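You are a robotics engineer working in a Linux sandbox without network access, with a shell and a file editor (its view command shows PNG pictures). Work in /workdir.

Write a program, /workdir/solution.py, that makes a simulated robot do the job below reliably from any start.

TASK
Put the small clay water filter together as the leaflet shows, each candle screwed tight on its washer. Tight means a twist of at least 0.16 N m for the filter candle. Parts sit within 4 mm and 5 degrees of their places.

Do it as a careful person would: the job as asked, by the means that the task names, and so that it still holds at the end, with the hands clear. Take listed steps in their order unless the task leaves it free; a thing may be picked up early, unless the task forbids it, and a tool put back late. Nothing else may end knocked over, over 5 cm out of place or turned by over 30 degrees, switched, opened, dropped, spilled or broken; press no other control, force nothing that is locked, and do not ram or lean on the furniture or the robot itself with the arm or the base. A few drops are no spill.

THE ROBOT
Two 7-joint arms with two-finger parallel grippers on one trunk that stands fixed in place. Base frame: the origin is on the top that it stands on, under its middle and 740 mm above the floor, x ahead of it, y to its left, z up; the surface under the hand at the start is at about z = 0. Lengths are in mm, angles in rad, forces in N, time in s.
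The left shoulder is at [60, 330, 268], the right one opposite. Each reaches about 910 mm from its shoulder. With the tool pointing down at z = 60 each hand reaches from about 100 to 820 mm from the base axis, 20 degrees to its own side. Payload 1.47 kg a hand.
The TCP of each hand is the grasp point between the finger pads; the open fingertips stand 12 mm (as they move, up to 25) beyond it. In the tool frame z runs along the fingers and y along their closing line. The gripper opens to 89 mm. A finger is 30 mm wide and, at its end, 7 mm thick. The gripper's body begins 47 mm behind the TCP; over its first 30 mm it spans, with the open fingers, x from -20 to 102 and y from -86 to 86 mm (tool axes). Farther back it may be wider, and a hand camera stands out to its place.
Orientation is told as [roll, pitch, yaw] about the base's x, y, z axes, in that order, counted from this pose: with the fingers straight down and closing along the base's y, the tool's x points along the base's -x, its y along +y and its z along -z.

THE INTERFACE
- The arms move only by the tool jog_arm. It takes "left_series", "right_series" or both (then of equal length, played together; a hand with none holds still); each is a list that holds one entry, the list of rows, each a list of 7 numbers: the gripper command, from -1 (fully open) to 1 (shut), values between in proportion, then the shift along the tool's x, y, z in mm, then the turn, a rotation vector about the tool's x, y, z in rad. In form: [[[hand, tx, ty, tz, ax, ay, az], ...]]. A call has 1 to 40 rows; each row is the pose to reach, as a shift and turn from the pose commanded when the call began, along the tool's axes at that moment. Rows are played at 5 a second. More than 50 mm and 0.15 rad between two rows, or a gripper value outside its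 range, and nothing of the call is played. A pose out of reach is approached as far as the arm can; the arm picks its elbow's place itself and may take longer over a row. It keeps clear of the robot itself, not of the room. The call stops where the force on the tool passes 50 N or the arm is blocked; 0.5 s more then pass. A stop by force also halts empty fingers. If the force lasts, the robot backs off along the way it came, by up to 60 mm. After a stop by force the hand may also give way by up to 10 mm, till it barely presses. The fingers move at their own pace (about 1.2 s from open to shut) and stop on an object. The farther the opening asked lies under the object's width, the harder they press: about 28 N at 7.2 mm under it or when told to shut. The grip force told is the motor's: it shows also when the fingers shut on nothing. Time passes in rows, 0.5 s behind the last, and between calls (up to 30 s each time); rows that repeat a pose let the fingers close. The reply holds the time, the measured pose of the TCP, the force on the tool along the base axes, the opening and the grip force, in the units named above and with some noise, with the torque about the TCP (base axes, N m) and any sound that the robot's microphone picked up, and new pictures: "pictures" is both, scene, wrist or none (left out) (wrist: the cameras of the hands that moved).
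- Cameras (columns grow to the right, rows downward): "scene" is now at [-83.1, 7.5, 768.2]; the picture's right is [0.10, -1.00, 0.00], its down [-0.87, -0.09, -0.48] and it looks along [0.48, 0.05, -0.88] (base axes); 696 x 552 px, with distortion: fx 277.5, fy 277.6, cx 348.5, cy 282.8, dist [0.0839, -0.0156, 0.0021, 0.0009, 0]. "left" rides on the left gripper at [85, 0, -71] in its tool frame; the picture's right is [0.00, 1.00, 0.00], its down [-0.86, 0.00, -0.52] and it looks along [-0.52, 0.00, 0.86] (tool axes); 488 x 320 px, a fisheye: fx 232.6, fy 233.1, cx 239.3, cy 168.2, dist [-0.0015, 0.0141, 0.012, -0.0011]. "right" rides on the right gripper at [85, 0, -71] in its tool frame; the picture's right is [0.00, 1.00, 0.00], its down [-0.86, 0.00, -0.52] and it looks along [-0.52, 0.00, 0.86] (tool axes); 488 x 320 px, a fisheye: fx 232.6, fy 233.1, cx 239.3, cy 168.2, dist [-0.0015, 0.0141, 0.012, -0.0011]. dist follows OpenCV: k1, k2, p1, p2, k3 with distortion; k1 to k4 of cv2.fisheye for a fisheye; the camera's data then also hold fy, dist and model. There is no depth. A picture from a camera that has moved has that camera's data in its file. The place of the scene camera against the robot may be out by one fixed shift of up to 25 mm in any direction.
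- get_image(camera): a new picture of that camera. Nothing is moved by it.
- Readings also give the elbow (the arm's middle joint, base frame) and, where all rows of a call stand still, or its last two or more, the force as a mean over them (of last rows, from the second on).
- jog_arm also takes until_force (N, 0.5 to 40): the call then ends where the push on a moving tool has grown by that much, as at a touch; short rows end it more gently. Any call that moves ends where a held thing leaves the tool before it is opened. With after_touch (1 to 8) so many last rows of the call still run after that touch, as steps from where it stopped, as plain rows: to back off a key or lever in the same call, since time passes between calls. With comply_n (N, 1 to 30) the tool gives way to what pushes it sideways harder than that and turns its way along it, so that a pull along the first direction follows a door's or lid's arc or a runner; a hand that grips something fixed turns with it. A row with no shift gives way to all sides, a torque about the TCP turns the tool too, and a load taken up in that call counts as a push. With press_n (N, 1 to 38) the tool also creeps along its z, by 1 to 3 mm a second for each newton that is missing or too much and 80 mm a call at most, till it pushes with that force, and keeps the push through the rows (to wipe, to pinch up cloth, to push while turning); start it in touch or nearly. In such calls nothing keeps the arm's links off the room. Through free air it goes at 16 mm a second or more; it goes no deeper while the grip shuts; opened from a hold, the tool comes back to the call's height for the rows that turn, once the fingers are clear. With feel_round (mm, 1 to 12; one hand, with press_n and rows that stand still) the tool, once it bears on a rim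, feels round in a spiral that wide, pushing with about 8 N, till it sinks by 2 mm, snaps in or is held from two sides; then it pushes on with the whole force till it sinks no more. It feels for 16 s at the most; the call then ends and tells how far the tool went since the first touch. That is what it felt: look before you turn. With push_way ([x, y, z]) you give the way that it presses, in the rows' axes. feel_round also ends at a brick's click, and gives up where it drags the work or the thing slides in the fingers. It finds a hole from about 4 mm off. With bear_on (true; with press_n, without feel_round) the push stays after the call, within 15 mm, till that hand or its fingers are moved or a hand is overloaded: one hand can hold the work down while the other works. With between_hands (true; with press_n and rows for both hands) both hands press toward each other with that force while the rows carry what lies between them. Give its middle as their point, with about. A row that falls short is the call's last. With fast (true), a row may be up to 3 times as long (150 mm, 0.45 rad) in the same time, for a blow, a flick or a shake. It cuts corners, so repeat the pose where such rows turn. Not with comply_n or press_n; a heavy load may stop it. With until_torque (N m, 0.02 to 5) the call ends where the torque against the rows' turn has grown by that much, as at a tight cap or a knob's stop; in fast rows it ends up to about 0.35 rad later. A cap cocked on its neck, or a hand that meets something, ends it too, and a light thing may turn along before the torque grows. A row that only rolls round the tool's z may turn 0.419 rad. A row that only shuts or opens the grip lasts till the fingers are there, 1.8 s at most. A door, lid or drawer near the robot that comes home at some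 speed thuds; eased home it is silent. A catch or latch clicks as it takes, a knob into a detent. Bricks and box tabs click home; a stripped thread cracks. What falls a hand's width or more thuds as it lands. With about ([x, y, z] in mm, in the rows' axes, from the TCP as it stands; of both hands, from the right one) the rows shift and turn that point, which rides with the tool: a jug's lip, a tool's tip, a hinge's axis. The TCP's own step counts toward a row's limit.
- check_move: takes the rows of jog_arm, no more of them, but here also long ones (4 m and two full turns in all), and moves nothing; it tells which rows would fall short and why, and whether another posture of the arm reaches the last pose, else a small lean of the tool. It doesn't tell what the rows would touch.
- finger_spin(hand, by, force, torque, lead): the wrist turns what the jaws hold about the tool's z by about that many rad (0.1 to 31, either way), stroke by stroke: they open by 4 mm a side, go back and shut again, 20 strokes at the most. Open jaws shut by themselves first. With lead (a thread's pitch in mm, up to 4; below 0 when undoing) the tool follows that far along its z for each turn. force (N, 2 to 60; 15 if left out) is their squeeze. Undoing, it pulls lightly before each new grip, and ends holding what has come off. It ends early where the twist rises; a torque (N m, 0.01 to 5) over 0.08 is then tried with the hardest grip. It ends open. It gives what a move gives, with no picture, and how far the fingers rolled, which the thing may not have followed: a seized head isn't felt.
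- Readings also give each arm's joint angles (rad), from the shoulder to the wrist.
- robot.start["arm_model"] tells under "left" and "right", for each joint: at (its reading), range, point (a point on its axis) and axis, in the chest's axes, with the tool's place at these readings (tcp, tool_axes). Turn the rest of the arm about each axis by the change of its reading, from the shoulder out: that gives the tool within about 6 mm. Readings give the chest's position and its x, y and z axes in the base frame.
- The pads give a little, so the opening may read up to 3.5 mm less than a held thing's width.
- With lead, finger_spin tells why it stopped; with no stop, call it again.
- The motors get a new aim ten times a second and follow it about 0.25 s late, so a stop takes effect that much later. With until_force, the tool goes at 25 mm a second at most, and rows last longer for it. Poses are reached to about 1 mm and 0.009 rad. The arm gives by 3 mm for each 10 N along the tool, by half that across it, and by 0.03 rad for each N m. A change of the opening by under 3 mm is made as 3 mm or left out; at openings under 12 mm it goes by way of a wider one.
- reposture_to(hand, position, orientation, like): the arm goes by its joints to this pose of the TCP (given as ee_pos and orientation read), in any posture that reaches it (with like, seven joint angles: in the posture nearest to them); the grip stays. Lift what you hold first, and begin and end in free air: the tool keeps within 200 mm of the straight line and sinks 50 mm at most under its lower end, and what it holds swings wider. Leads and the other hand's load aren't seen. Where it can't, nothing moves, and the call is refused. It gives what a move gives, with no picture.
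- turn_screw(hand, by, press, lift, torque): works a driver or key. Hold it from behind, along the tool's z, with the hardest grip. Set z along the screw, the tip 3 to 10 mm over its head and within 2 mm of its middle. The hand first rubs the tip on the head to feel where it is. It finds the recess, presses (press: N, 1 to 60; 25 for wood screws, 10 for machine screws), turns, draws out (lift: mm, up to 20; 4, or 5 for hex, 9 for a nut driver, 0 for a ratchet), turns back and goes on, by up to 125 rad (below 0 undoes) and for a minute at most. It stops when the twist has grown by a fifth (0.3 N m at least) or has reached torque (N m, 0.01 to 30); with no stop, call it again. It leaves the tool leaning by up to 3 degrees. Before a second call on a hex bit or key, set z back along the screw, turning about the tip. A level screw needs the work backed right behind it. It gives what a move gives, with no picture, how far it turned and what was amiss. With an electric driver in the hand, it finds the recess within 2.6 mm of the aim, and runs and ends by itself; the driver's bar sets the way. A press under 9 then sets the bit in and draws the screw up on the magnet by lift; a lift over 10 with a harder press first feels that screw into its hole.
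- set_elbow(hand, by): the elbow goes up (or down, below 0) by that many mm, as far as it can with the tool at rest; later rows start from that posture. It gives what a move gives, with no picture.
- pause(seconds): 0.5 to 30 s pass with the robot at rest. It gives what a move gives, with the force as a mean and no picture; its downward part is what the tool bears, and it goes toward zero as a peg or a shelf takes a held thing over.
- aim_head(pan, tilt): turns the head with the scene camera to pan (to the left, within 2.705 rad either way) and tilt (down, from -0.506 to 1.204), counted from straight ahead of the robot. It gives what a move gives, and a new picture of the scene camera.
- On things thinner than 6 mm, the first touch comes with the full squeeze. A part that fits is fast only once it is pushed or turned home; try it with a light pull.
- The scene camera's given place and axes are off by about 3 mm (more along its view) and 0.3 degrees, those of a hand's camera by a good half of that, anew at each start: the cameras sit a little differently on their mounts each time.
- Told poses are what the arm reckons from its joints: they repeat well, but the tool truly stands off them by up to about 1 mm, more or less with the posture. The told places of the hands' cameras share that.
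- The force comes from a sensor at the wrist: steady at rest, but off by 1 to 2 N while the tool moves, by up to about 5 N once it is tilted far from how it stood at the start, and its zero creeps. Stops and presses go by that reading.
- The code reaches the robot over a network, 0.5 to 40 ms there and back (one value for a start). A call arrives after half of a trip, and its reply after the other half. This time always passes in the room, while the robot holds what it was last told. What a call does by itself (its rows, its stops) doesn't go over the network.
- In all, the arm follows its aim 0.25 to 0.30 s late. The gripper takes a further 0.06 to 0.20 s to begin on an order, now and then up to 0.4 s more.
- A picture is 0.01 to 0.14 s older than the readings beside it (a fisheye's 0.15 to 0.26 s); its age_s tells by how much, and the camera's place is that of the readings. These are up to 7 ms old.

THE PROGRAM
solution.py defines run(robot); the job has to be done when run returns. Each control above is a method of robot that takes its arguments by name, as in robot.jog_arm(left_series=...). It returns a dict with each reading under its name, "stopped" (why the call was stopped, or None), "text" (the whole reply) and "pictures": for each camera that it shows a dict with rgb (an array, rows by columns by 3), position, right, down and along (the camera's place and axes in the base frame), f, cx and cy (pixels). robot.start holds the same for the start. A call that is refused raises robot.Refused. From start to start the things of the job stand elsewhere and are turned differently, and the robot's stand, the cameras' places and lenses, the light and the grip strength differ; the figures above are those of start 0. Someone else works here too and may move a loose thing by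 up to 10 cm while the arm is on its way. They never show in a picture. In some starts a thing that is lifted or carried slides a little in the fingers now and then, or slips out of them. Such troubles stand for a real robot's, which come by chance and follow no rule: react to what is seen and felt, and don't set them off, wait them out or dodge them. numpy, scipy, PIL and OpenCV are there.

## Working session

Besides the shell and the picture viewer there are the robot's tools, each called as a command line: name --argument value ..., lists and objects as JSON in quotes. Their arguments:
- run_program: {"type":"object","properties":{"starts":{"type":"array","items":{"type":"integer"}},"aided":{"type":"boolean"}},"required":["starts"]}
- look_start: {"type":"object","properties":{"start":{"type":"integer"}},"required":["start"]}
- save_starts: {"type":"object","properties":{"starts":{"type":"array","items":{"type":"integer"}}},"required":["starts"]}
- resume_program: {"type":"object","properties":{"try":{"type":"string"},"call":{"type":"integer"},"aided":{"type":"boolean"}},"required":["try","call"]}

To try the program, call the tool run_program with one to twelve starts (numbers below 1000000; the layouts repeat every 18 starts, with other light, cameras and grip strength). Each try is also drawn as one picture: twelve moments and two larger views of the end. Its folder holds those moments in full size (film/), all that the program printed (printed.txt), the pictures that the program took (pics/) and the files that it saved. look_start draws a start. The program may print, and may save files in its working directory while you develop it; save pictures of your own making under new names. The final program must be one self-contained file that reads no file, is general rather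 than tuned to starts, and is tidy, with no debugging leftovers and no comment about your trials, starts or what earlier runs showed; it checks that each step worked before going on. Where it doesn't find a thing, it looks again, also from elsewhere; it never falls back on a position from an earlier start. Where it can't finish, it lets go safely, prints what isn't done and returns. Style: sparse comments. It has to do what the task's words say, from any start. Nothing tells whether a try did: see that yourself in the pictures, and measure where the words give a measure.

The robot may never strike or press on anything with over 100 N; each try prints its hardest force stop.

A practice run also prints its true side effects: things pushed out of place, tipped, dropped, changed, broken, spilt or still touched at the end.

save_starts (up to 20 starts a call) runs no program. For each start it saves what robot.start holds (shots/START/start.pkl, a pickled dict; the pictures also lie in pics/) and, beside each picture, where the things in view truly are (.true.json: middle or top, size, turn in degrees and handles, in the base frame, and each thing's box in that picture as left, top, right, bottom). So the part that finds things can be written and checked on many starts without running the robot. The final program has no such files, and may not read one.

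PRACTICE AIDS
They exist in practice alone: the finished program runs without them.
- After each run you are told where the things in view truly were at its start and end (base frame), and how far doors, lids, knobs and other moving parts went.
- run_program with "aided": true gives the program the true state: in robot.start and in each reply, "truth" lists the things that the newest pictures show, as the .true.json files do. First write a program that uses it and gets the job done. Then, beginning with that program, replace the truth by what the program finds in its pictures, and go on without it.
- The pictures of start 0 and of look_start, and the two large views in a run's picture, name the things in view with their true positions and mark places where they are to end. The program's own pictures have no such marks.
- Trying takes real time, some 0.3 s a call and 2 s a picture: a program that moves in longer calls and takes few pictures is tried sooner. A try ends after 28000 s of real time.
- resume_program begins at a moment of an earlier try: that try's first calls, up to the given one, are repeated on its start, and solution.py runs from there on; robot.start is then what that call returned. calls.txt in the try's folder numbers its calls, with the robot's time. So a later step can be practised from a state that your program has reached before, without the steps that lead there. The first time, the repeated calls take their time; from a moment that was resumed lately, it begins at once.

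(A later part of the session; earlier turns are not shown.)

```bash
cd /workdir && cat src/c_motion.py && cat dev/harness.py && cat lg.sh
```

```text
# ---------------------------------------------------------------- motion

SAFE_HEIGHT = 185.0


class Arm:
    """One arm: where it is, what it holds, and collision-checked ways of moving it."""

    def __init__(self, cell, hand):
        self.cell, self.robot, self.hand = cell, cell.robot, hand
        self.chain = Chain(cell.robot.start, hand)
        self.aim = self.pose
        self.opening = FULL_OPEN
        self.held = self.load = self.taken = None
        self.mount = np.zeros(6)
        (eye, axes), (p, R) = camera_pose(cell.robot.start["pictures"][hand]), self.pose
        self.eye, self.eye_axes, self.sight = R.T @ (eye - p), R.T @ axes, R.T @ axes[:, 2]

    def reading(self, name):
        return np.array(self.cell.reply[f"{self.hand}_{name}"], float)

    @property
    def pose(self):
        return self.reading("ee_pos"), Rotation.from_euler("xyz", self.reading("orientation")).as_matrix() @ FINGERS_DOWN

    @property
    def q(self):
        return self.reading("joint angles")

    @property
    def width(self):
        return float(self.reading("gripper_width"))

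    @property
    def carried(self):
        return self.load.carried_to(self.pose)

    def hold(self, thing, where=None):
        """Takes note of what is in the hand, and where it was as the fingers shut."""
        self.held, self.load = thing, thing and (where or thing).seen_from(self.pose)
        self.taken = self.load

    def grips(self, width):
        return self.width > width - 3.5 and self.reading("grasp_force") > 1.2

    def distance(self, thing):
        return norm(flat(thing.middle - self.chain.shoulder))

    def spheres(self):
        centres, radii = hand_spheres(self.width)
        skin = self.load.skin() if self.load else np.zeros((0, 3))
        return np.vstack([centres, skin]), np.r_[radii, np.zeros(len(skin))]

    @property
    def other(self):
        return next(arm for arm in self.cell.arms if arm is not self)

    def obstacles(self):
        other = self.other
        links, radii = other.chain.link_spheres(other.q)
        rival = [Balls(links[0], radii + 25), Balls(*placed(hand_spheres(other.width), *other.pose)), other.chain.pedestal]
        return self.cell.obstacles() + rival + [HEAD_POST] + ([other.carried] if other.held else [])

    def room(self, q):
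        """The least gap between the whole arm and its surroundings, for each posture."""
        obstacles = self.obstacles()
        hand = placed(self.spheres(), *self.chain.forward(q)[:2])
        return np.minimum(clearance(hand, obstacles + [self.chain.pedestal]),
                          clearance(self.chain.link_spheres(q), obstacles))

    def follow(self, q, poses):
        """The postures that straight moves through the poses lead to, or None if they are out of reach."""
        start = tuple(x[0] for x in self.chain.forward(q)[:2])
        postures = [q]
        for a, b in zip([start] + poses, poses):
            for p, R in between(a, b, 25, 0.15):
                q, reached = self.chain.solve(p, R, q, steps=8)
                if not (reached & self.chain.allowed(q, 0.05)).all():
                    return None
                postures.append(q[0])
        return np.array(postures)

    def play(self, poses, opening=None, **options):
        """Plays the poses as rows; tells whether they ran to their end."""
        if opening is not None:
            self.opening = opening
        grip = float(np.clip(1 - 2 * self.opening / FULL_OPEN, -1, 1))
        for first in range(0, len(poses), 40):
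            p0, R0 = self.aim
            part = poses[first:first + 40]
            rows = [[grip, *(R0.T @ (p - p0)).tolist(), *rotvec(R0.T @ R).tolist()] for p, R in part]
            self.cell.reply = self.robot.jog_arm(**{f"{self.hand}_series": [rows]}, **options)
            if self.cell.reply["stopped"] or norm(self.pose[0] - part[-1][0]) > 6:
                self.aim = self.pose
                return False
            self.aim = part[-1]
        return True

    def line(self, p, R=None, step=30.0, settle=1, **options):
        goal = np.array(p, float), self.aim[1] if R is None else R
        return self.play(between(self.aim, goal, step, min(0.14, step / 150)) + [goal] * settle, **options)

    def shift(self, delta, **options):
        return self.line(self.aim[0] + delta, **options)

    def set_opening(self, opening):
        self.play([self.aim], opening)

    def trim(self, point, goal, tolerance=0.6):
        """Corrects by what a point of the tool falls short of its goal; a small detour frees the joints."""
        for _ in range(3):
            p, R = self.pose
            error = flat(goal - p - R @ point)
            if norm(error) < tolerance:
                break
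            p, R = self.aim
            self.play([(p + error + [2, 0, 0], R), (p + error + [0, 2, 0], R)] + [(p + error, R)] * 2)

    def roll_room(self, sense, q=None):
        """How far the wrist can still roll, clockwise as seen from behind the tool for a positive sense."""
        q = self.q if q is None else q
        return 2.7 - sense * np.sign(self.chain.axis[6] @ self.chain.tool[:, 2]) * q[..., 6]

    def twist(self, angle, pivot, pitch, step, **options):
        """Turns the tool clockwise round the vertical through the pivot, sinking as a thread of that pitch does."""
        p, R = self.aim
        pivot = pivot + p - self.pose[0] if pitch else p
        poses = [(pivot + turn(-UP * a) @ (p - pivot) - UP * a * pitch / (2 * np.pi), turn(-UP * a) @ R)
                 for a in np.linspace(0, angle, 1 + int(np.ceil(abs(angle) / step)))[1:]]
        return self.play(poses, **options)

    def weight(self):
        self.cell.reply = self.robot.pause(seconds=1.0)
        return -self.reading("contact_force")[2]

    def twisting(self):
        """The torque that resists a clockwise turn."""
        self.cell.reply = self.robot.pause(seconds=0.5)
        return self.reading("moment")[2]

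    def rise(self, least=30):
        """Straight up, till the hand and its load are clear."""
        p, R = self.aim
        q, best = self.q, (-np.inf, 0)
        for height in range(10, 220, 10):
            path = self.follow(q, [(p + UP * height, R)])
            if path is None:
                break
            q = path[-1]
            best = max(best, (min(self.room(q)[0], 20) + min(0, height - least) * 10 - height / 100, height))
            if height >= least and best[0] > 15:
                break
        if not self.shift(UP * best[1], step=20):
            self.cell.check_grip(self)
            raise Failed(f"the {self.hand} hand was stopped going up")

    def route(self, goal, margin):
        """Postures on a free way to the goal, by way of raised ones where needed; None if there is no way."""
        start = self.q
        stops = [start + (goal - start) * k for k in (0, 0.5, 1)]
        nodes = [start, goal]
        for q in stops:
            nodes += [q + [0, -lean, 0, 0, 0, lean * level, 0] for lean in (0.25, 0.55) for level in (0, 1)]
            nodes += [np.array([q[0], -0.3, 0, 1.75, 0, 1.55, q[6]]), np.array([q[0], -0.45, 0, 1.75, *q[4:]])]
            p, R = self.chain.forward(q)[:2]
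            lifted, reached = self.chain.solve(p + np.outer([70, 150, 240, 320], UP), R, [q] * 4, fixed_swivel=True)
            nodes += list(lifted[reached])
        nodes = np.array(nodes)
        room = self.room(nodes)
        fit_to_use = (room > margin) & self.chain.allowed(nodes)
        if self.load and self.load.radius > 30:
            fit_to_use &= self.chain.forward(nodes)[1][:, 2, 2] < -0.97
        usable = {0, 1, *np.flatnonzero(fit_to_use).tolist()}
        height = self.chain.forward(nodes)[0][:, 2]
        toll = 0.3 + np.maximum(0, height - height[:2].max()) / 150 * bool(self.load)
        queue, done = [(0.0, 0.0, [0])], set()
        while queue:
            _, cost, way = heapq.heappop(queue)
            last = way[-1]
            if last in done:
                continue
            if len(way) > 1:
                before = way[-2]
                k = np.linspace(0, 1, 6 + int(np.abs(nodes[last] - nodes[before])[:4].max() * 30))
                need = np.minimum(margin, np.minimum(room[before] + 60 * k, room[last] + 60 * (1 - k)) - 2)
                if (self.room(nodes[before] + k[:, None] * (nodes[last] - nodes[before])) < need).any():
                    continue
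            if last == 1:
                return list(nodes[way[1:]])
            done.add(last)
            for i in usable - done:
                total = cost + norm(nodes[i] - nodes[last]) + toll[i]
                heapq.heappush(queue, (total + norm(nodes[i] - goal), total, way + [i]))
        return None

    def travel(self, goal):
        stops = self.route(goal, 20) or self.route(goal, 12) or self.route(goal, 6)
        if not stops:
            raise Blocked(f"the {self.hand} arm finds no free way")
        for stop in stops:
            start = self.q
            pieces = int(np.ceil((np.abs(stop - start) / [1.1, 1.1, 1.1, 1.1, 1.6, 1.4, 4]).max() + 1e-6))
            for k in range(1, pieces + 1):
                self.reposture(start + (stop - start) * k / pieces)

    def reposture(self, q, halvings=2):
        """Goes straight to the posture; a way that the robot refuses is tried in halves."""
        p, R = (x[0] for x in self.chain.forward(q)[:2])
        try:
            self.cell.reply = self.robot.reposture_to(
                hand=self.hand, position=p.tolist(), like=q.tolist(),
                orientation=Rotation.from_matrix(R @ FINGERS_DOWN).as_euler("xyz").tolist())
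        except self.robot.Refused as refusal:
            if not halvings:
                raise Failed(f"the {self.hand} arm can't go there: {refusal}") from None
            self.reposture((self.q + q) / 2, halvings - 1)
            return self.reposture(q, halvings - 1)
        self.aim = p, R
        if self.cell.reply["stopped"] or norm(self.pose[0] - p) > 6:
            self.aim = self.pose
            self.cell.check_grip(self)
            raise Failed(f"the {self.hand} arm was stopped on its way")

    def choices(self, p, R, cost, margin, q_cost=None):
        """Free postures for the poses, as (index of the pose, joint angles), the cheap and near ones first."""
        for swivels in ((0.0,), (-0.5, 0.5), (-1.0, 1.0)) if len(p) else ():
            index, q = self.chain.postures(p, R, swivels)
            if len(q):
                room = self.room(q)
                total = cost[index] + 0.3 * norm(q - self.q, axis=1) + np.maximum(0, 30 - room) / 15
                total += q_cost(q) if q_cost else 0
                yield from [(index[i], q[i]) for i in np.argsort(total) if room[i] > margin][:25]

    def go(self, p, R, cost, margin=15.0):
        """Goes to the best of the poses."""
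        for _, q in self.choices(p, R, cost, margin):
            return self.travel(q)
        raise Blocked(f"the {self.hand} arm has no free posture there")

    def approach(self, p, R, cost, back, opening, q_cost=None):
        """The best of the poses that can be reached straight from back of it: its index and the posture back of it."""
        obstacles, hand = self.obstacles(), hand_spheres(opening)
        back = np.broadcast_to(back, p.shape)
        nearby = [o for o in obstacles if o.gap(p).min() < 300]
        gap = np.min([clearance(placed(hand, p + back * k + UP * 4, R), nearby) for k in (0, 0.2, 0.45, 0.7)], 0)
        in_reach = norm(p + back - 247 * R[:, :, 2] - self.chain.shoulder, axis=1) < 715
        cost = np.where(in_reach & (gap > 1.5), cost + np.maximum(0, 10 - gap) / 4, np.inf)
        keep = np.argsort(cost)[:min(400, np.isfinite(cost).sum())]
        for i, q in self.choices((p + back)[keep], R[keep], cost[keep], 4, q_cost):
            i = keep[i]
            path = self.follow(q, [(p[i], R[i]), (p[i] + UP * 40, R[i])])
            if path is not None and clearance(self.chain.link_spheres(path), obstacles).min() > 4:
                return i, q
        raise Blocked(f"the {self.hand} hand has no free way in")

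    def park(self):
        side = np.sign(self.chain.shoulder[1])
        ways = side * np.array([0.4, 0.2, 0.0])
        p = flat(self.chain.shoulder) + 240 * heading(ways) + UP * 440
        if norm(self.pose[0] - p, axis=1).min() > 30:
            self.go(p, np.array([down(way + np.pi) for way in ways]), np.arange(3.0))

    def look(self):
        self.cell.reply = self.robot.pause(seconds=0.5)
        return View(self.robot.get_image(camera=self.hand)["pictures"][self.hand], self)

    def view(self, points, distance, slant=0.0, unlike=(), occluders=(), yaws=fan(12)):
        """A picture of the points from about that far, that many degrees from above, and from another side than unlike."""
        target = points.mean(0)
        tilts = (0,) if self.load and self.load.radius > 30 else (0, 0.27, 0.54) if slant < 30 else (-0.3, 0, 0.27)
        sides = (0, -0.55, 0.55) if self.load and self.load.radius > 30 else (0,)
        yaw, tilt, pitch, side, far = np.transpose(list(itertools.product(
            yaws, tilts, (-0.1, 0.08, 0.26, 0.42), sides, (0.85, 1, 1.3, 1.7))))
        R = turn(yaw[:, None] * UP) @ FINGERS_DOWN @ turn(tilt[:, None] * [0, 1, 0])
        ways = np.einsum("nij,njk,k->ni", R, turn(np.column_stack([side, pitch, 0 * side])), self.sight)
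        eyes = target - ways * distance * far[:, None]
        p = eyes - R @ self.eye
        cost = np.abs(degrees_between(ways, -UP) - slant) / 15 + 3 * np.abs(pitch - 0.15) + np.abs(side) + 4 * np.abs(np.log(far))
        for view in unlike:
            cost += np.maximum(0, 25 + 0.7 * slant - degrees_between(ways, target - view.camera()[0])) / 6
        cost += np.maximum(0, SAFE_HEIGHT - p[:, 2]) / 5
        keep = np.argsort(cost)[:400]
        p, R, eyes, points = p[keep], R[keep], eyes[keep], points[::len(points) // 16 | 1]
        local = (points - p[:, None]) @ R
        seen = in_sight(self.eye, local, [Balls(*finger_spheres(self.width))] + [self.load] * bool(self.load))
        seen &= in_sight(eyes[:, None], points + 0 * local, [o for o in occluders if o.gap(target) < 200])
        ray = unit(local - self.eye)
        seen &= (np.abs(ray @ np.cross([0, 1, 0], self.sight)) < 0.6) & (ray @ self.sight > 0.6)
        self.go(p, R, cost[keep] + 10 * (1 - seen.mean(1)), 20)
        return self.look()


# ======== DEV HARNESS (not in the final program)
import pickle, time, os, sys, traceback
np.set_printoptions(precision=1, suppress=True, linewidth=220)
_KIND={'candle plate':'plate','rubber washer':'washer','sealing ring':'ring','upper clay pot':'upper pot','clay lid':'lid','filter candle':'candle','lower clay pot':'lower pot'}
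BUDGET=1100; FAILS=4
class _S: n=0; depth=0; f=None; truth=[]; npic=0; cell=None; cpu=0; fails=0
def _log(*a):
    _S.f.write(f'{_S.n:4d} '+' '*_S.depth+' '.join(str(x) for x in a)+'\n'); _S.f.flush()
def _terr(t):
    best=None
    for x in _S.truth:
        if _KIND.get(x['name'])==t.kind and 'centre' in x:
            c=np.array(x['centre'],float)
            if t.kind=='lower pot': c=c-31*heading(np.radians(x['yaw']-90))
            if best is None or norm(t.middle-c)<norm(best[0]): best=(t.middle-c,x['tilt'],x['yaw'])
    return '' if best is None else f' err{best[0]} tt{best[1]} ty{best[2]}'
def _d(x):
    if isinstance(x,Thing): return f'<{x.kind} {x.middle} tilt {x.tilt:.1f}>'
    if isinstance(x,Arm): return x.hand[0].upper()
    if isinstance(x,View): return f'v{x.no}'
    if isinstance(x,(list,tuple)): return '['+','.join(_d(y) for y in x[:4 if x and isinstance(x[0],View) else 1])+']'
    if isinstance(x,np.ndarray): return str(x) if x.size<=7 else f'a{x.shape}'
    if isinstance(x,float): return f'{x:.3g}'
    return getattr(x,'__name__',None) or (str(x)[:40] if not isinstance(x,functools.partial) else x.func.__name__)
class _Robot:
    def __init__(s,r): s.r=r; s.start=r.start; s.Refused=r.Refused
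    def __getattr__(s,name):
        def call(**k):
            _S.n+=1
            if _S.n>BUDGET or _S.fails>FAILS: raise RuntimeError('dev budget')
            try: rep=getattr(s.r,name)(**k)
            except s.Refused as e:
                _log('  . REFUSED STOP',name,str(e)[:80],np.array(k.get('position',0)),np.array(k.get('like',0)),'from',[a.q for a in _S.cell.arms]); raise
            if rep.get('truth'): _S.truth=rep['truth']
            h=k.get('hand') or ('left' if 'left_series' in k else 'right' if 'right_series' in k else None)
            if h:
                opt={a:b for a,b in k.items() if a.startswith('until')}
                _log(f"  . {name[:3]} {h[0]} t{rep['time_s']:.0f}",np.array(rep[h+'_ee_pos']),'w',rep[h+'_gripper_width'],'g',rep[h+'_grasp_force'],'F',np.array(rep[h+'_contact_force']),'Mz',rep[h+'_moment'][2],f"q7 {rep[h+'_joint angles'][6]:.2f}",opt or '',('STOP '+rep['stopped'][:70]) if rep['stopped'] else '',rep.get('heard') or '')
            elif rep.get('heard'): _log('  . heard',rep['heard'])
            return rep
        return call
_vinit=View.__init__
def _view_init(s,picture,arm=None):
    _vinit(s,picture,arm); s.no=_S.npic; _S.npic+=1
    c=_S.cell
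    pickle.dump({'pic':picture,'hand':arm and arm.hand,'pose':s.pose,'eye':arm and (arm.eye,arm.eye_axes),'width':arm and arm.width,'mount':arm and arm.mount.copy(),'truth':_S.truth,
      'things':[(t.kind,t.p.copy(),t.R.copy()) for t in c.things if not(arm and t is arm.held)],'load':arm and arm.load and (arm.load.kind,arm.load.p,arm.load.R),'leaflet':c.leaflet and (c.leaflet.p,c.leaflet.yaw)},open(f'v{s.no:03d}.pkl','wb'))
View.__init__=_view_init
def _wrap(cls,name,after=None,enter=True):
    f=getattr(cls,name)
    @functools.wraps(f)
    def g(s,*a,**k):
        if name=='check_load': _S.qs=[]
        if name=='recover': _S.fails+=0.3 if 'slipped' in str(a[0]) else 1
        if enter: _log('>',name,*[_d(x) for x in a])
        _S.depth+=1
        try: r=f(s,*a,**k)
        except Failed as e:
            _S.depth-=1; _log('!',name,type(e).__name__,e); raise
        _S.depth-=1
        if after: _log('=',name,after(s,r,*a))
        return r
    setattr(cls,name,g)
_fit=fit
def fit(*a,**k):
    _S.q=q=_fit(*a,**k); _S.qs=getattr(_S,'qs',[])[-8:]+[q]; return q
_wrap(Cell,'measure',lambda s,r,t,v,*a:f"{r} q{_S.q:.2f} {_d(v)} {_d(t)}{_terr(t)}"+(f' yaw {np.degrees(bearing(t.R[:,0])):.1f} {s.studs_seen}' if t.kind=='plate' else ''),False)
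_wrap(Cell,'check_load',lambda s,r,a,*x:f"q{_S.qs[0]:.2f}/{max(_S.qs):.2f} {_d(r)} mid {a.load.middle} axis {a.load.axis*57.3}{_terr(a.carried)}",False)
_wrap(Cell,'calibrate',lambda s,r,a,*x:f"q{_S.q:.2f} {a.mount*[1,1,1,573,573,573]}")
_wrap(Cell,'lower',lambda s,r,a,seat,*x:f"{r} off {a.carried.p-seat.p}",False)
_wrap(Cell,'find_missing',lambda s,r,*a:' '.join(_d(t) for t in s.things),False)
_wrap(Arm,'approach',lambda s,r,p,R,c,*a:f"{p[r[0]]} z{R[r[0]][:,2]*10} x{R[r[0]][:,0]*10} cost {c[r[0]]:.1f} q{r[1]}",False)
_wrap(Arm,'weight',lambda s,r:f'{r:.2f}',False)
_wrap(Arm,'twisting',lambda s,r:f'{r:.3f}',False)
for _n in 'pick hover align let_go observe hunt set_aside hand_over'.split(): _wrap(Cell,_n)
for _n in 'secure_candles place_plate place_washer tamp mount_candle screw centre_plate place_ring nudge_ring stack recover withdraw'.split(): _wrap(Job,_n)
_wrap(Job,'find_ring',lambda s,r,a,t:f'q{_S.q:.2f} {_d(t)}{_terr(t)}',False)
def _state(job):
    ix=lambda t:job.things.index(t)
    return dict(things=[(t.kind,t.p,t.R) for t in job.things],mounted=[ix(t) for t in job.mounted],board=job.board and (job.board.centre,bearing(job.board.axes[0])),
      leaflet=job.leaflet and (job.leaflet.p,job.leaflet.yaw),rest={k:v for k,v in job.__dict__.items() if isinstance(v,(np.ndarray,float,int))},
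      screwer=job.screwer and job.arms.index(job.screwer),arms=[dict(mount=a.mount,aim=a.aim,opening=a.opening) for a in job.arms],reply={k:v for k,v in job.reply.items() if k not in('pictures','truth')},n=_S.n,npic=_S.npic)
_attempt=Job.attempt
def _att(s,step,*a,**k):
    if _S.depth or getattr(_S,'inside',0): return _attempt(s,step,*a,**k)
    _S.step+=1
    if _S.step<_S.first or _S.step>LAST: return
    pickle.dump(_state(s),open(f'state{_S.step}.pkl','wb')); _log('#### step',_S.step,'call',_S.n,f'cpu {time.process_time():.0f}')
    _S.inside=1
    try: return _attempt(s,step,*a,**k)
    finally: _S.inside=0
Job.attempt=_att
_jinit=Job.__init__
def _ji(s,robot):
    if RESUME:
        robot.start=pickle.load(open(f'/workdir/runs/{RESUME[0]}/start.pkl','rb'))
    pickle.dump(robot.start,open('start.pkl','wb'))
    _jinit(s,robot); _S.cell=s; _S.step=-1; _S.first=0
    if RESUME:
        d=pickle.load(open(f'/workdir/runs/{RESUME[0]}/state{RESUME[1]}.pkl','rb')); _S.first=RESUME[1]; _S.n=d['n']; _S.npic=d['npic']
        s.things=[Thing(*t) for t in d['things']]; s.mounted=[s.things[i] for i in d['mounted']]; s.board=Board(*d['board']); s.leaflet=d['leaflet'] and Leaflet(*d['leaflet'])
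        s.__dict__.update(d['rest']); s.reply=d['reply']; s.screwer=None if d.get('screwer') is None else s.arms[d['screwer']]
        for a,x in zip(s.arms,d['arms']): a.__dict__.update(x)
Job.__init__=_ji
_run=run
def run(robot):
    _S.f=open('log.txt','w')
    try: _run(_Robot(robot))
    except Exception: _log(traceback.format_exc()); print(traceback.format_exc()[-(30 if "dev budget" in traceback.format_exc() else 600):])
    _log('#### end',f'cpu {time.process_time():.0f}')
#!/bin/bash
# lg.sh RUN FROM TO [all]: log lines between call numbers; without "all" plain moves are left out
awk -v a=${2:-0} -v b=${3:-9999} -v all=$4 '$1 ~ /^[0-9]+$/ && $1+0>=a && $1+0<=b && (all!="" || $2!="." || /STOP/)' /workdir/runs/$1*/log.txt | grep -v "find_missing\|> observe\|> align\|> hover\|> let_go" | sed -E "s/STOP stopped in row ([0-9]+).*(force on the tool changed|torque).*/STOP \1/; s/\{'until_//; s/ +/ /g; s/\[ /[/g; s/ \]/]/g" | cut -c1-${W:-150}
```

```bash
cd /workdir && cat src/a_geometry.py
```

```text
"""Assembles the clay water filter: plate, washers, candles, sealing ring, upper pot, lid."""
import collections
import contextlib
import functools
import heapq
import itertools

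import cv2
import numpy as np
from numpy.linalg import norm
from scipy.spatial.transform import Rotation

UP = np.array([0.0, 0.0, 1.0])
FINGERS_DOWN = np.diag([-1.0, 1.0, -1.0])
HANDS = ("left", "right")
FULL_OPEN = 88.9
BOARD_TOP = 12.0
STUD_CIRCLE, STUD_TOP, PLATE_FLOOR, STUD_ENTRY = 42.3, 29.0, 12.0, 6.5
STUD_LENGTH = STUD_TOP - PLATE_FLOOR
TAP_HEIGHT, LID_SPIGOT, PLATE_LEAD = 74.0, 8.0, 0.6


class Failed(Exception):
    """A step did not work."""


class Blocked(Failed):
    """There is no room for the hand."""


class Askew(Failed):
    """A thing lies badly in the hand."""


class Lost(Failed):
    """A thing isn't near where it was."""

    def __init__(self, thing):
        super().__init__(f"the {thing.kind} isn't where it was")
        self.thing = thing


# ---------------------------------------------------------------- geometry

def unit(v):
    v = np.asarray(v, float)
    return v / (norm(v, axis=-1, keepdims=True) + 1e-12)


def turn(rotvec):
    return Rotation.from_rotvec(rotvec).as_matrix()


def rotvec(R):
    return Rotation.from_matrix(R).as_rotvec()


def wrap(angle, period=2 * np.pi):
    return (angle + period / 2) % period - period / 2


def heading(angle):
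    angle = np.asarray(angle, float)
    return np.stack([np.cos(angle), np.sin(angle), np.zeros_like(angle)], -1)


def bearing(v):
    return np.arctan2(v[..., 1], v[..., 0])


def flat(v):
    return np.asarray(v, float) * [1, 1, 0]


def degrees_between(a, b):
    return np.degrees(np.arccos(np.clip(np.sum(unit(a) * unit(b), -1), -1, 1)))


def swing(a, b):
    """The least rotation that takes direction a to direction b."""
    normal = np.cross(a, b)
    if norm(normal) < 1e-9:
        normal = np.cross(a, [0.6, 0.8, 0.1])
    return turn(unit(normal) * np.radians(degrees_between(a, b)))


def down(yaw):
    return turn(UP * yaw) @ FINGERS_DOWN


def fan(count):
    return np.arange(count) * 2 * np.pi / count


def between(a, b, step=20.0, angle=0.1):
    """Evenly spaced poses after pose a, up to and including pose b."""
    spin = rotvec(a[1].T @ b[1])
    n = max(1, int(np.ceil(max(norm(b[0] - a[0]) / step, norm(spin) / angle) - 1e-6)))
    return [(a[0] + (b[0] - a[0]) * k / n, a[1] @ turn(spin * k / n)) for k in range(1, n + 1)]


def box_gap(*outside):
    """Signed distance to a box, from the signed distances to its slabs."""
    outside = np.stack(np.broadcast_arrays(*outside))
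    return norm(np.maximum(outside, 0), axis=0) + np.minimum(outside.max(0), 0)


# ---------------------------------------------------------------- things

STUDS = heading(fan(3)) * STUD_CIRCLE + UP * STUD_TOP

# Bodies of revolution: (colour, [(height, inner radius, outer radius), ...]) for each section.
SHAPES = {
    "lower pot": [("clay", [(0, 60, 70), (18, 66, 77), (50, 76, 87.5), (112, 75, 87.5), (130, 69, 81.5), (144, 67.5, 80)])],
    "upper pot": [("clay", [(0, 72.5, 77.5), (13, 72.5, 78.5), (42, 77, 85), (88, 78, 86), (117, 73.7, 81.2)])],
    "lid": [("clay", [(0, 0, 70), (9, 0, 70)]), ("clay", [(9, 0, 84), (12.3, 0, 84), (24, 0, 20)]),
            ("clay", [(24, 0, 14), (46, 0, 15.5)])],
    "plate": [("white", [(0, 0, 64), (12, 0, 64)]), ("white", [(8, 0, 80), (12, 0, 80)]),
              ("white", [(8, 80.2, 83.8), (30, 80.2, 83.8)])],
    "ring": [("black", [(0, 68.3, 79.3), (4.5, 68.3, 79.3)])],
    "washer": [("red", [(0, 7.3, 17.8), (4, 7.3, 17.8)])],
    "candle": [("blue", [(0, 0, 22.5), (15, 0, 22.5)]), ("white", [(15, 0, 22), (84, 0, 22), (90.5, 0, 16)])],
}


class Thing:
    """A part; p is the middle of its underside and R's third column its axis."""

    def __init__(self, kind, p, R=np.eye(3)):
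        self.kind, self.p, self.R = kind, np.array(p, float), np.array(R, float)
        self.sections = [(colour, np.array(rows, float)) for colour, rows in SHAPES[kind]]
        self.height = max(rows[-1, 0] for _, rows in self.sections)
        self.radius = max(rows[:, 2].max() for _, rows in self.sections)

    @property
    def axis(self):
        return self.R[:, 2]

    @property
    def tilt(self):
        return degrees_between(self.axis, UP)

    @property
    def middle(self):
        return self.at(self.height / 2)

    def at(self, height):
        return self.p + self.axis * height

    def copy(self):
        return Thing(self.kind, self.p, self.R)

    def part(self, colour):
        part = self.copy()
        part.sections = [section for section in self.sections if section[0] == colour]
        return part

    def seen_from(self, pose):
        return Thing(self.kind, pose[1].T @ (self.p - pose[0]), pose[1].T @ self.R)

    def carried_to(self, pose):
        return Thing(self.kind, pose[0] + pose[1] @ self.p, pose[1] @ self.R)

    @property
    def studs(self):
        return self.p + STUDS @ self.R.T

    def gap(self, points):
        local = (points - self.p) @ self.R
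        r, h = np.hypot(local[..., 0], local[..., 1]), local[..., 2]
        gaps = []
        for _, rows in self.sections:
            levels, inner, outer = rows.T
            side = r - np.interp(h, levels, outer)
            if inner.any():
                side = np.maximum(side, np.interp(h, levels, inner) - r)
            gaps.append(box_gap(side, np.maximum(levels[0] - h, h - levels[-1])))
        return np.min(gaps, 0)

    def skin(self):
        """Points on the outside."""
        around = heading(fan(16 if self.radius > 30 else 8))
        rings = [around * r + UP * h for _, rows in self.sections for h, _, r in rows]
        return np.vstack(rings + [around * self.radius + UP * self.height / 2]) @ self.R.T + self.p

    def faces(self):
        """Points in the midst of the outer and upper faces, and their normals."""
        around, points, normals = heading(fan(24)), [], []
        for _, rows in self.sections:
            corners = np.vstack([rows[:, [2, 0]], rows[-1, [1, 0]]])
            for (r, h), (dr, dh) in zip(corners, np.diff(corners, axis=0)):
                points.append(around * (r + dr / 2) + UP * (h + dh / 2))
                normals.append(unit(around * dh - UP * dr))
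        return np.vstack(points) @ self.R.T + self.p, np.vstack(normals) @ self.R.T


class Balls:
    """An obstacle made of spheres."""

    def __init__(self, centres, radii):
        self.centres = np.array(centres, float)
        self.radii = np.broadcast_to(radii, len(self.centres))

    def gap(self, points):
        square = (points ** 2).sum(-1)[..., None] - 2 * points @ self.centres.T + (self.centres ** 2).sum(-1)
        return (np.sqrt(np.maximum(square, 0)) - self.radii).min(-1)


class Board:
    """The blue board on the table."""
    HALF = np.array([440.0, 165.0])

    def __init__(self, centre, yaw):
        self.centre, self.axes = flat(centre), heading([yaw, yaw + np.pi / 2])

    def point(self, along, across):
        return self.centre + along * self.axes[0] + across * self.axes[1] + UP * BOARD_TOP

    def inset(self, points):
        return (self.HALF - np.abs((points - self.centre) @ self.axes.T)).min(-1)

    def level(self, point):
        return BOARD_TOP if self.inset(point) > 0 else 0.0

    def gap(self, points):
        z = points[..., 2]
        return np.minimum(z, box_gap(-self.inset(points), z - BOARD_TOP))


class Leaflet:
    """The leaflet on its easel; p is under the middle of its top edge and it faces along yaw."""
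    HALF_WIDTH, HEIGHT, FRONT, BACK = 210.0, 265.0, 153.0, 45.0

    def __init__(self, p, yaw):
        self.p, self.yaw, self.axes = flat(p), yaw, heading([yaw, yaw + np.pi / 2])

    def gap(self, points):
        ahead, side = np.moveaxis((points - self.p) @ self.axes.T, -1, 0)
        above = points[..., 2] - self.HEIGHT
        face = (ahead * self.HEIGHT + above * self.FRONT) / np.hypot(self.HEIGHT, self.FRONT)
        back = (above * self.BACK - ahead * self.HEIGHT) / np.hypot(self.HEIGHT, self.BACK)
        tent = np.where(above > 0, np.hypot(ahead, above), np.maximum(face, back))
        return box_gap(tent, np.abs(side) - self.HALF_WIDTH)


HEAD_POST = Balls([(-10, 0, z) for z in range(30, 800, 50)], 58)


def clearance(spheres, obstacles):
    """The least gap for each set of spheres; spheres is (centres[..., n, 3], radii[n])."""
    centres, radii = spheres
    return np.min([(o.gap(centres) - radii).min(-1) for o in obstacles], 0)


# ---------------------------------------------------------------- the robot's body

def fingertip(width):
    """How far the fingertips stand beyond the TCP."""
    return float(np.interp(width, [0, 20, 35, 44, 60, 75, FULL_OPEN], [24.5, 25, 24.3, 23.4, 20.8, 17, 12]))


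def hand_spheres(width):
    tip, half = fingertip(width), width / 2
    link = np.array([half + 26 - 35, tip - 60.7 + 91])
    knuckle = link * 0.75 + np.array([link[1], -link[0]]) * 0.39
    rows = [(88, 0, -81, 21), (68, 0, -106, 12), (48, 0, -120, 12), (0, 44, -169, 13)]
    for side in (-1, 1):
        rows += [(0, side * 14, -135, 37), (0, side * 22, -100, 32), (0, side * 10, -67, 21), (0, side * 30, -67, 21)]
        rows += [(x, side * 38, -58, 12) for x in (-10, 10)] + [(-43, side * 7, z, 15) for z in (-97, -115)]
        for back, thick in ((3.5, 7), (12, 7), (22, 10), (32, 12)):
            rows += [(x, side * (half + thick / 2), tip - back, thick / 2) for x in (thick / 2 - 15, 0, 15 - thick / 2)]
        for x in (-5, 5):
            rows += [(x, side * (half + 26), tip - 60.7, 10), (x, side * (half + 11), tip - 46, 9),
                     (x, side * (35 + knuckle[0]), knuckle[1] - 91, 10)]
    rows = np.array(rows, float)
    return rows[:, :3], rows[:, 3]


def finger_spheres(width):
    centres, radii = hand_spheres(width)
    return centres[radii < 12], radii[radii < 12]


def placed(spheres, p, R):
    """Spheres given in the tool frame, at one pose or at many."""
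    return spheres[0] @ np.swapaxes(R, -1, -2) + p[..., None, :], spheres[1]


class Chain:
    """Kinematics of one arm, for many postures at once."""

    def __init__(self, start, hand):
        model, chest = start["arm_model"][hand], np.array(start["chest axes"]).T
        origin = np.array(start["chest position"])
        self.point = np.array(model["point"]) @ chest.T + origin
        self.axis = unit(np.array(model["axis"]) @ chest.T)
        self.cross = np.array([np.cross(np.eye(3), a) for a in self.axis])
        self.tcp = chest @ np.array(model["tcp"]) + origin
        self.tool = Rotation.from_matrix(chest @ np.array(model["tool_axes"]).T).as_matrix()
        self.zero = np.array(model["at"])
        self.low, self.high = np.array(model["range"]).T
        self.shoulder = self.point[0]
        self.pedestal = Balls([flat(self.shoulder) + UP * z for z in range(30, 300, 50)], 75)

    def forward(self, q):
        """TCP positions, tool axes, joint points and joint axes."""
        q = np.atleast_2d(q)
        R, shift = np.tile(np.eye(3), (len(q), 1, 1)), np.zeros((len(q), 3))
        points, axes = np.empty((2, len(q), 7, 3))
        for i, K in enumerate(self.cross):
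            points[:, i], axes[:, i] = R @ self.point[i] + shift, R @ self.axis[i]
            angle = (q[:, i] - self.zero[i])[:, None, None]
            R = R @ (np.eye(3) + np.sin(angle) * K + (1 - np.cos(angle)) * K @ K)
            shift = points[:, i] - R @ self.point[i]
        return R @ self.tcp + shift, R @ self.tool, points, axes

    def solve(self, p, R, q, fixed_swivel=False, steps=40):
        """Joint angles that reach the poses from q by least motion, and which of them do."""
        q = np.array(np.atleast_2d(q), float)
        for _ in range(steps):
            tcp, tool, points, axes = self.forward(q)
            error = np.hstack([(p - tcp) / 300, rotvec(R @ tool.transpose(0, 2, 1))])
            reached = np.abs(error).max(1) < 1e-3
            if reached.all():
                break
            J = np.concatenate([np.cross(axes, tcp[:, None] - points) / 300, axes], 2)
            if fixed_swivel:
                J[:, 2] = 0
            normal = J.transpose(0, 2, 1) @ J + 2e-4 * np.eye(6)
            step = (J @ np.linalg.solve(normal, error[..., None]))[..., 0]
            q += step * np.minimum(1, 0.4 / (np.abs(step).max(1, keepdims=True) + 1e-9))
        return q, reached

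    def allowed(self, q, margin=0.1):
        return ((q > self.low + margin) & (q < self.high - margin)).all(-1) & (q[..., 3] > 0.6) & (q[..., 3] < 3.0)

    def postures(self, p, R, swivels=(0.0,)):
        """Postures for the poses, with the third joint at each of the swivels: (index of the pose, joint angles)."""
        p, R = np.atleast_2d(p), np.reshape(R, (-1, 3, 3))
        wrists = [(0, 1.3), (1.5, 1.3), (-1.5, 1.3), (3.0, -1.0)] if (R[:, 2, 2] > -0.8).any() else [(0, 1.3)]
        seeds = [(-0.6 * swivel, 0.3, swivel, 1.6, *wrist, 0) for swivel in swivels for wrist in wrists]
        index, q = np.tile(np.arange(len(p)), len(seeds)), np.repeat(seeds, len(p), 0)
        q[:, 0] += self.axis[0, 2] * bearing(p - 200 * R[:, :, 2] - self.shoulder)[index]
        tool, _, axes = self.forward(q)[1:]
        q[:, 6] = np.sum(rotvec(R[index] @ tool.transpose(0, 2, 1)) * axes[:, 6], 1)
        q, reached = self.solve(p[index], R[index], q, fixed_swivel=True)
        q[:, [4, 6]] = wrap(q[:, [4, 6]])
        good = reached & self.allowed(q)
        return index[good], q[good]

    def link_spheres(self, q):
        _, tool, points, axes = self.forward(q)
        shoulder, upper, elbow, wrist, flange = (points[:, i] for i in (1, 2, 3, 4, 6))
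        forearm = axes[:, 4] * np.sign(np.sum(axes[:, 4] * (wrist - elbow), 1))[:, None]
        housing = shoulder + axes[:, 1] * 78 * self.axis[0, 2]
        rows = [(housing + (upper - shoulder) * k, 42) for k in (0, 0.1, 0.2, 0.3, 0.45)]
        rows += [(shoulder + (upper - shoulder) * k, 44) for k in (0.25, 0.35, 0.45, 0.6, 0.8, 1)]
        rows += [(elbow + axes[:, 3] * d, 56) for d in (-35, 35)]
        rows += [(wrist - forearm * d, 52) for d in (60, 120, 180, 240, 290)]
        rows += [(wrist + axes[:, 5] * d, 48) for d in (-30, 30)]
        rows += [(flange - tool[:, :, 2] * d, 44) for d in (20, 60, 100)]
        return np.stack([c for c, _ in rows], 1), np.array([r for _, r in rows], float)
```

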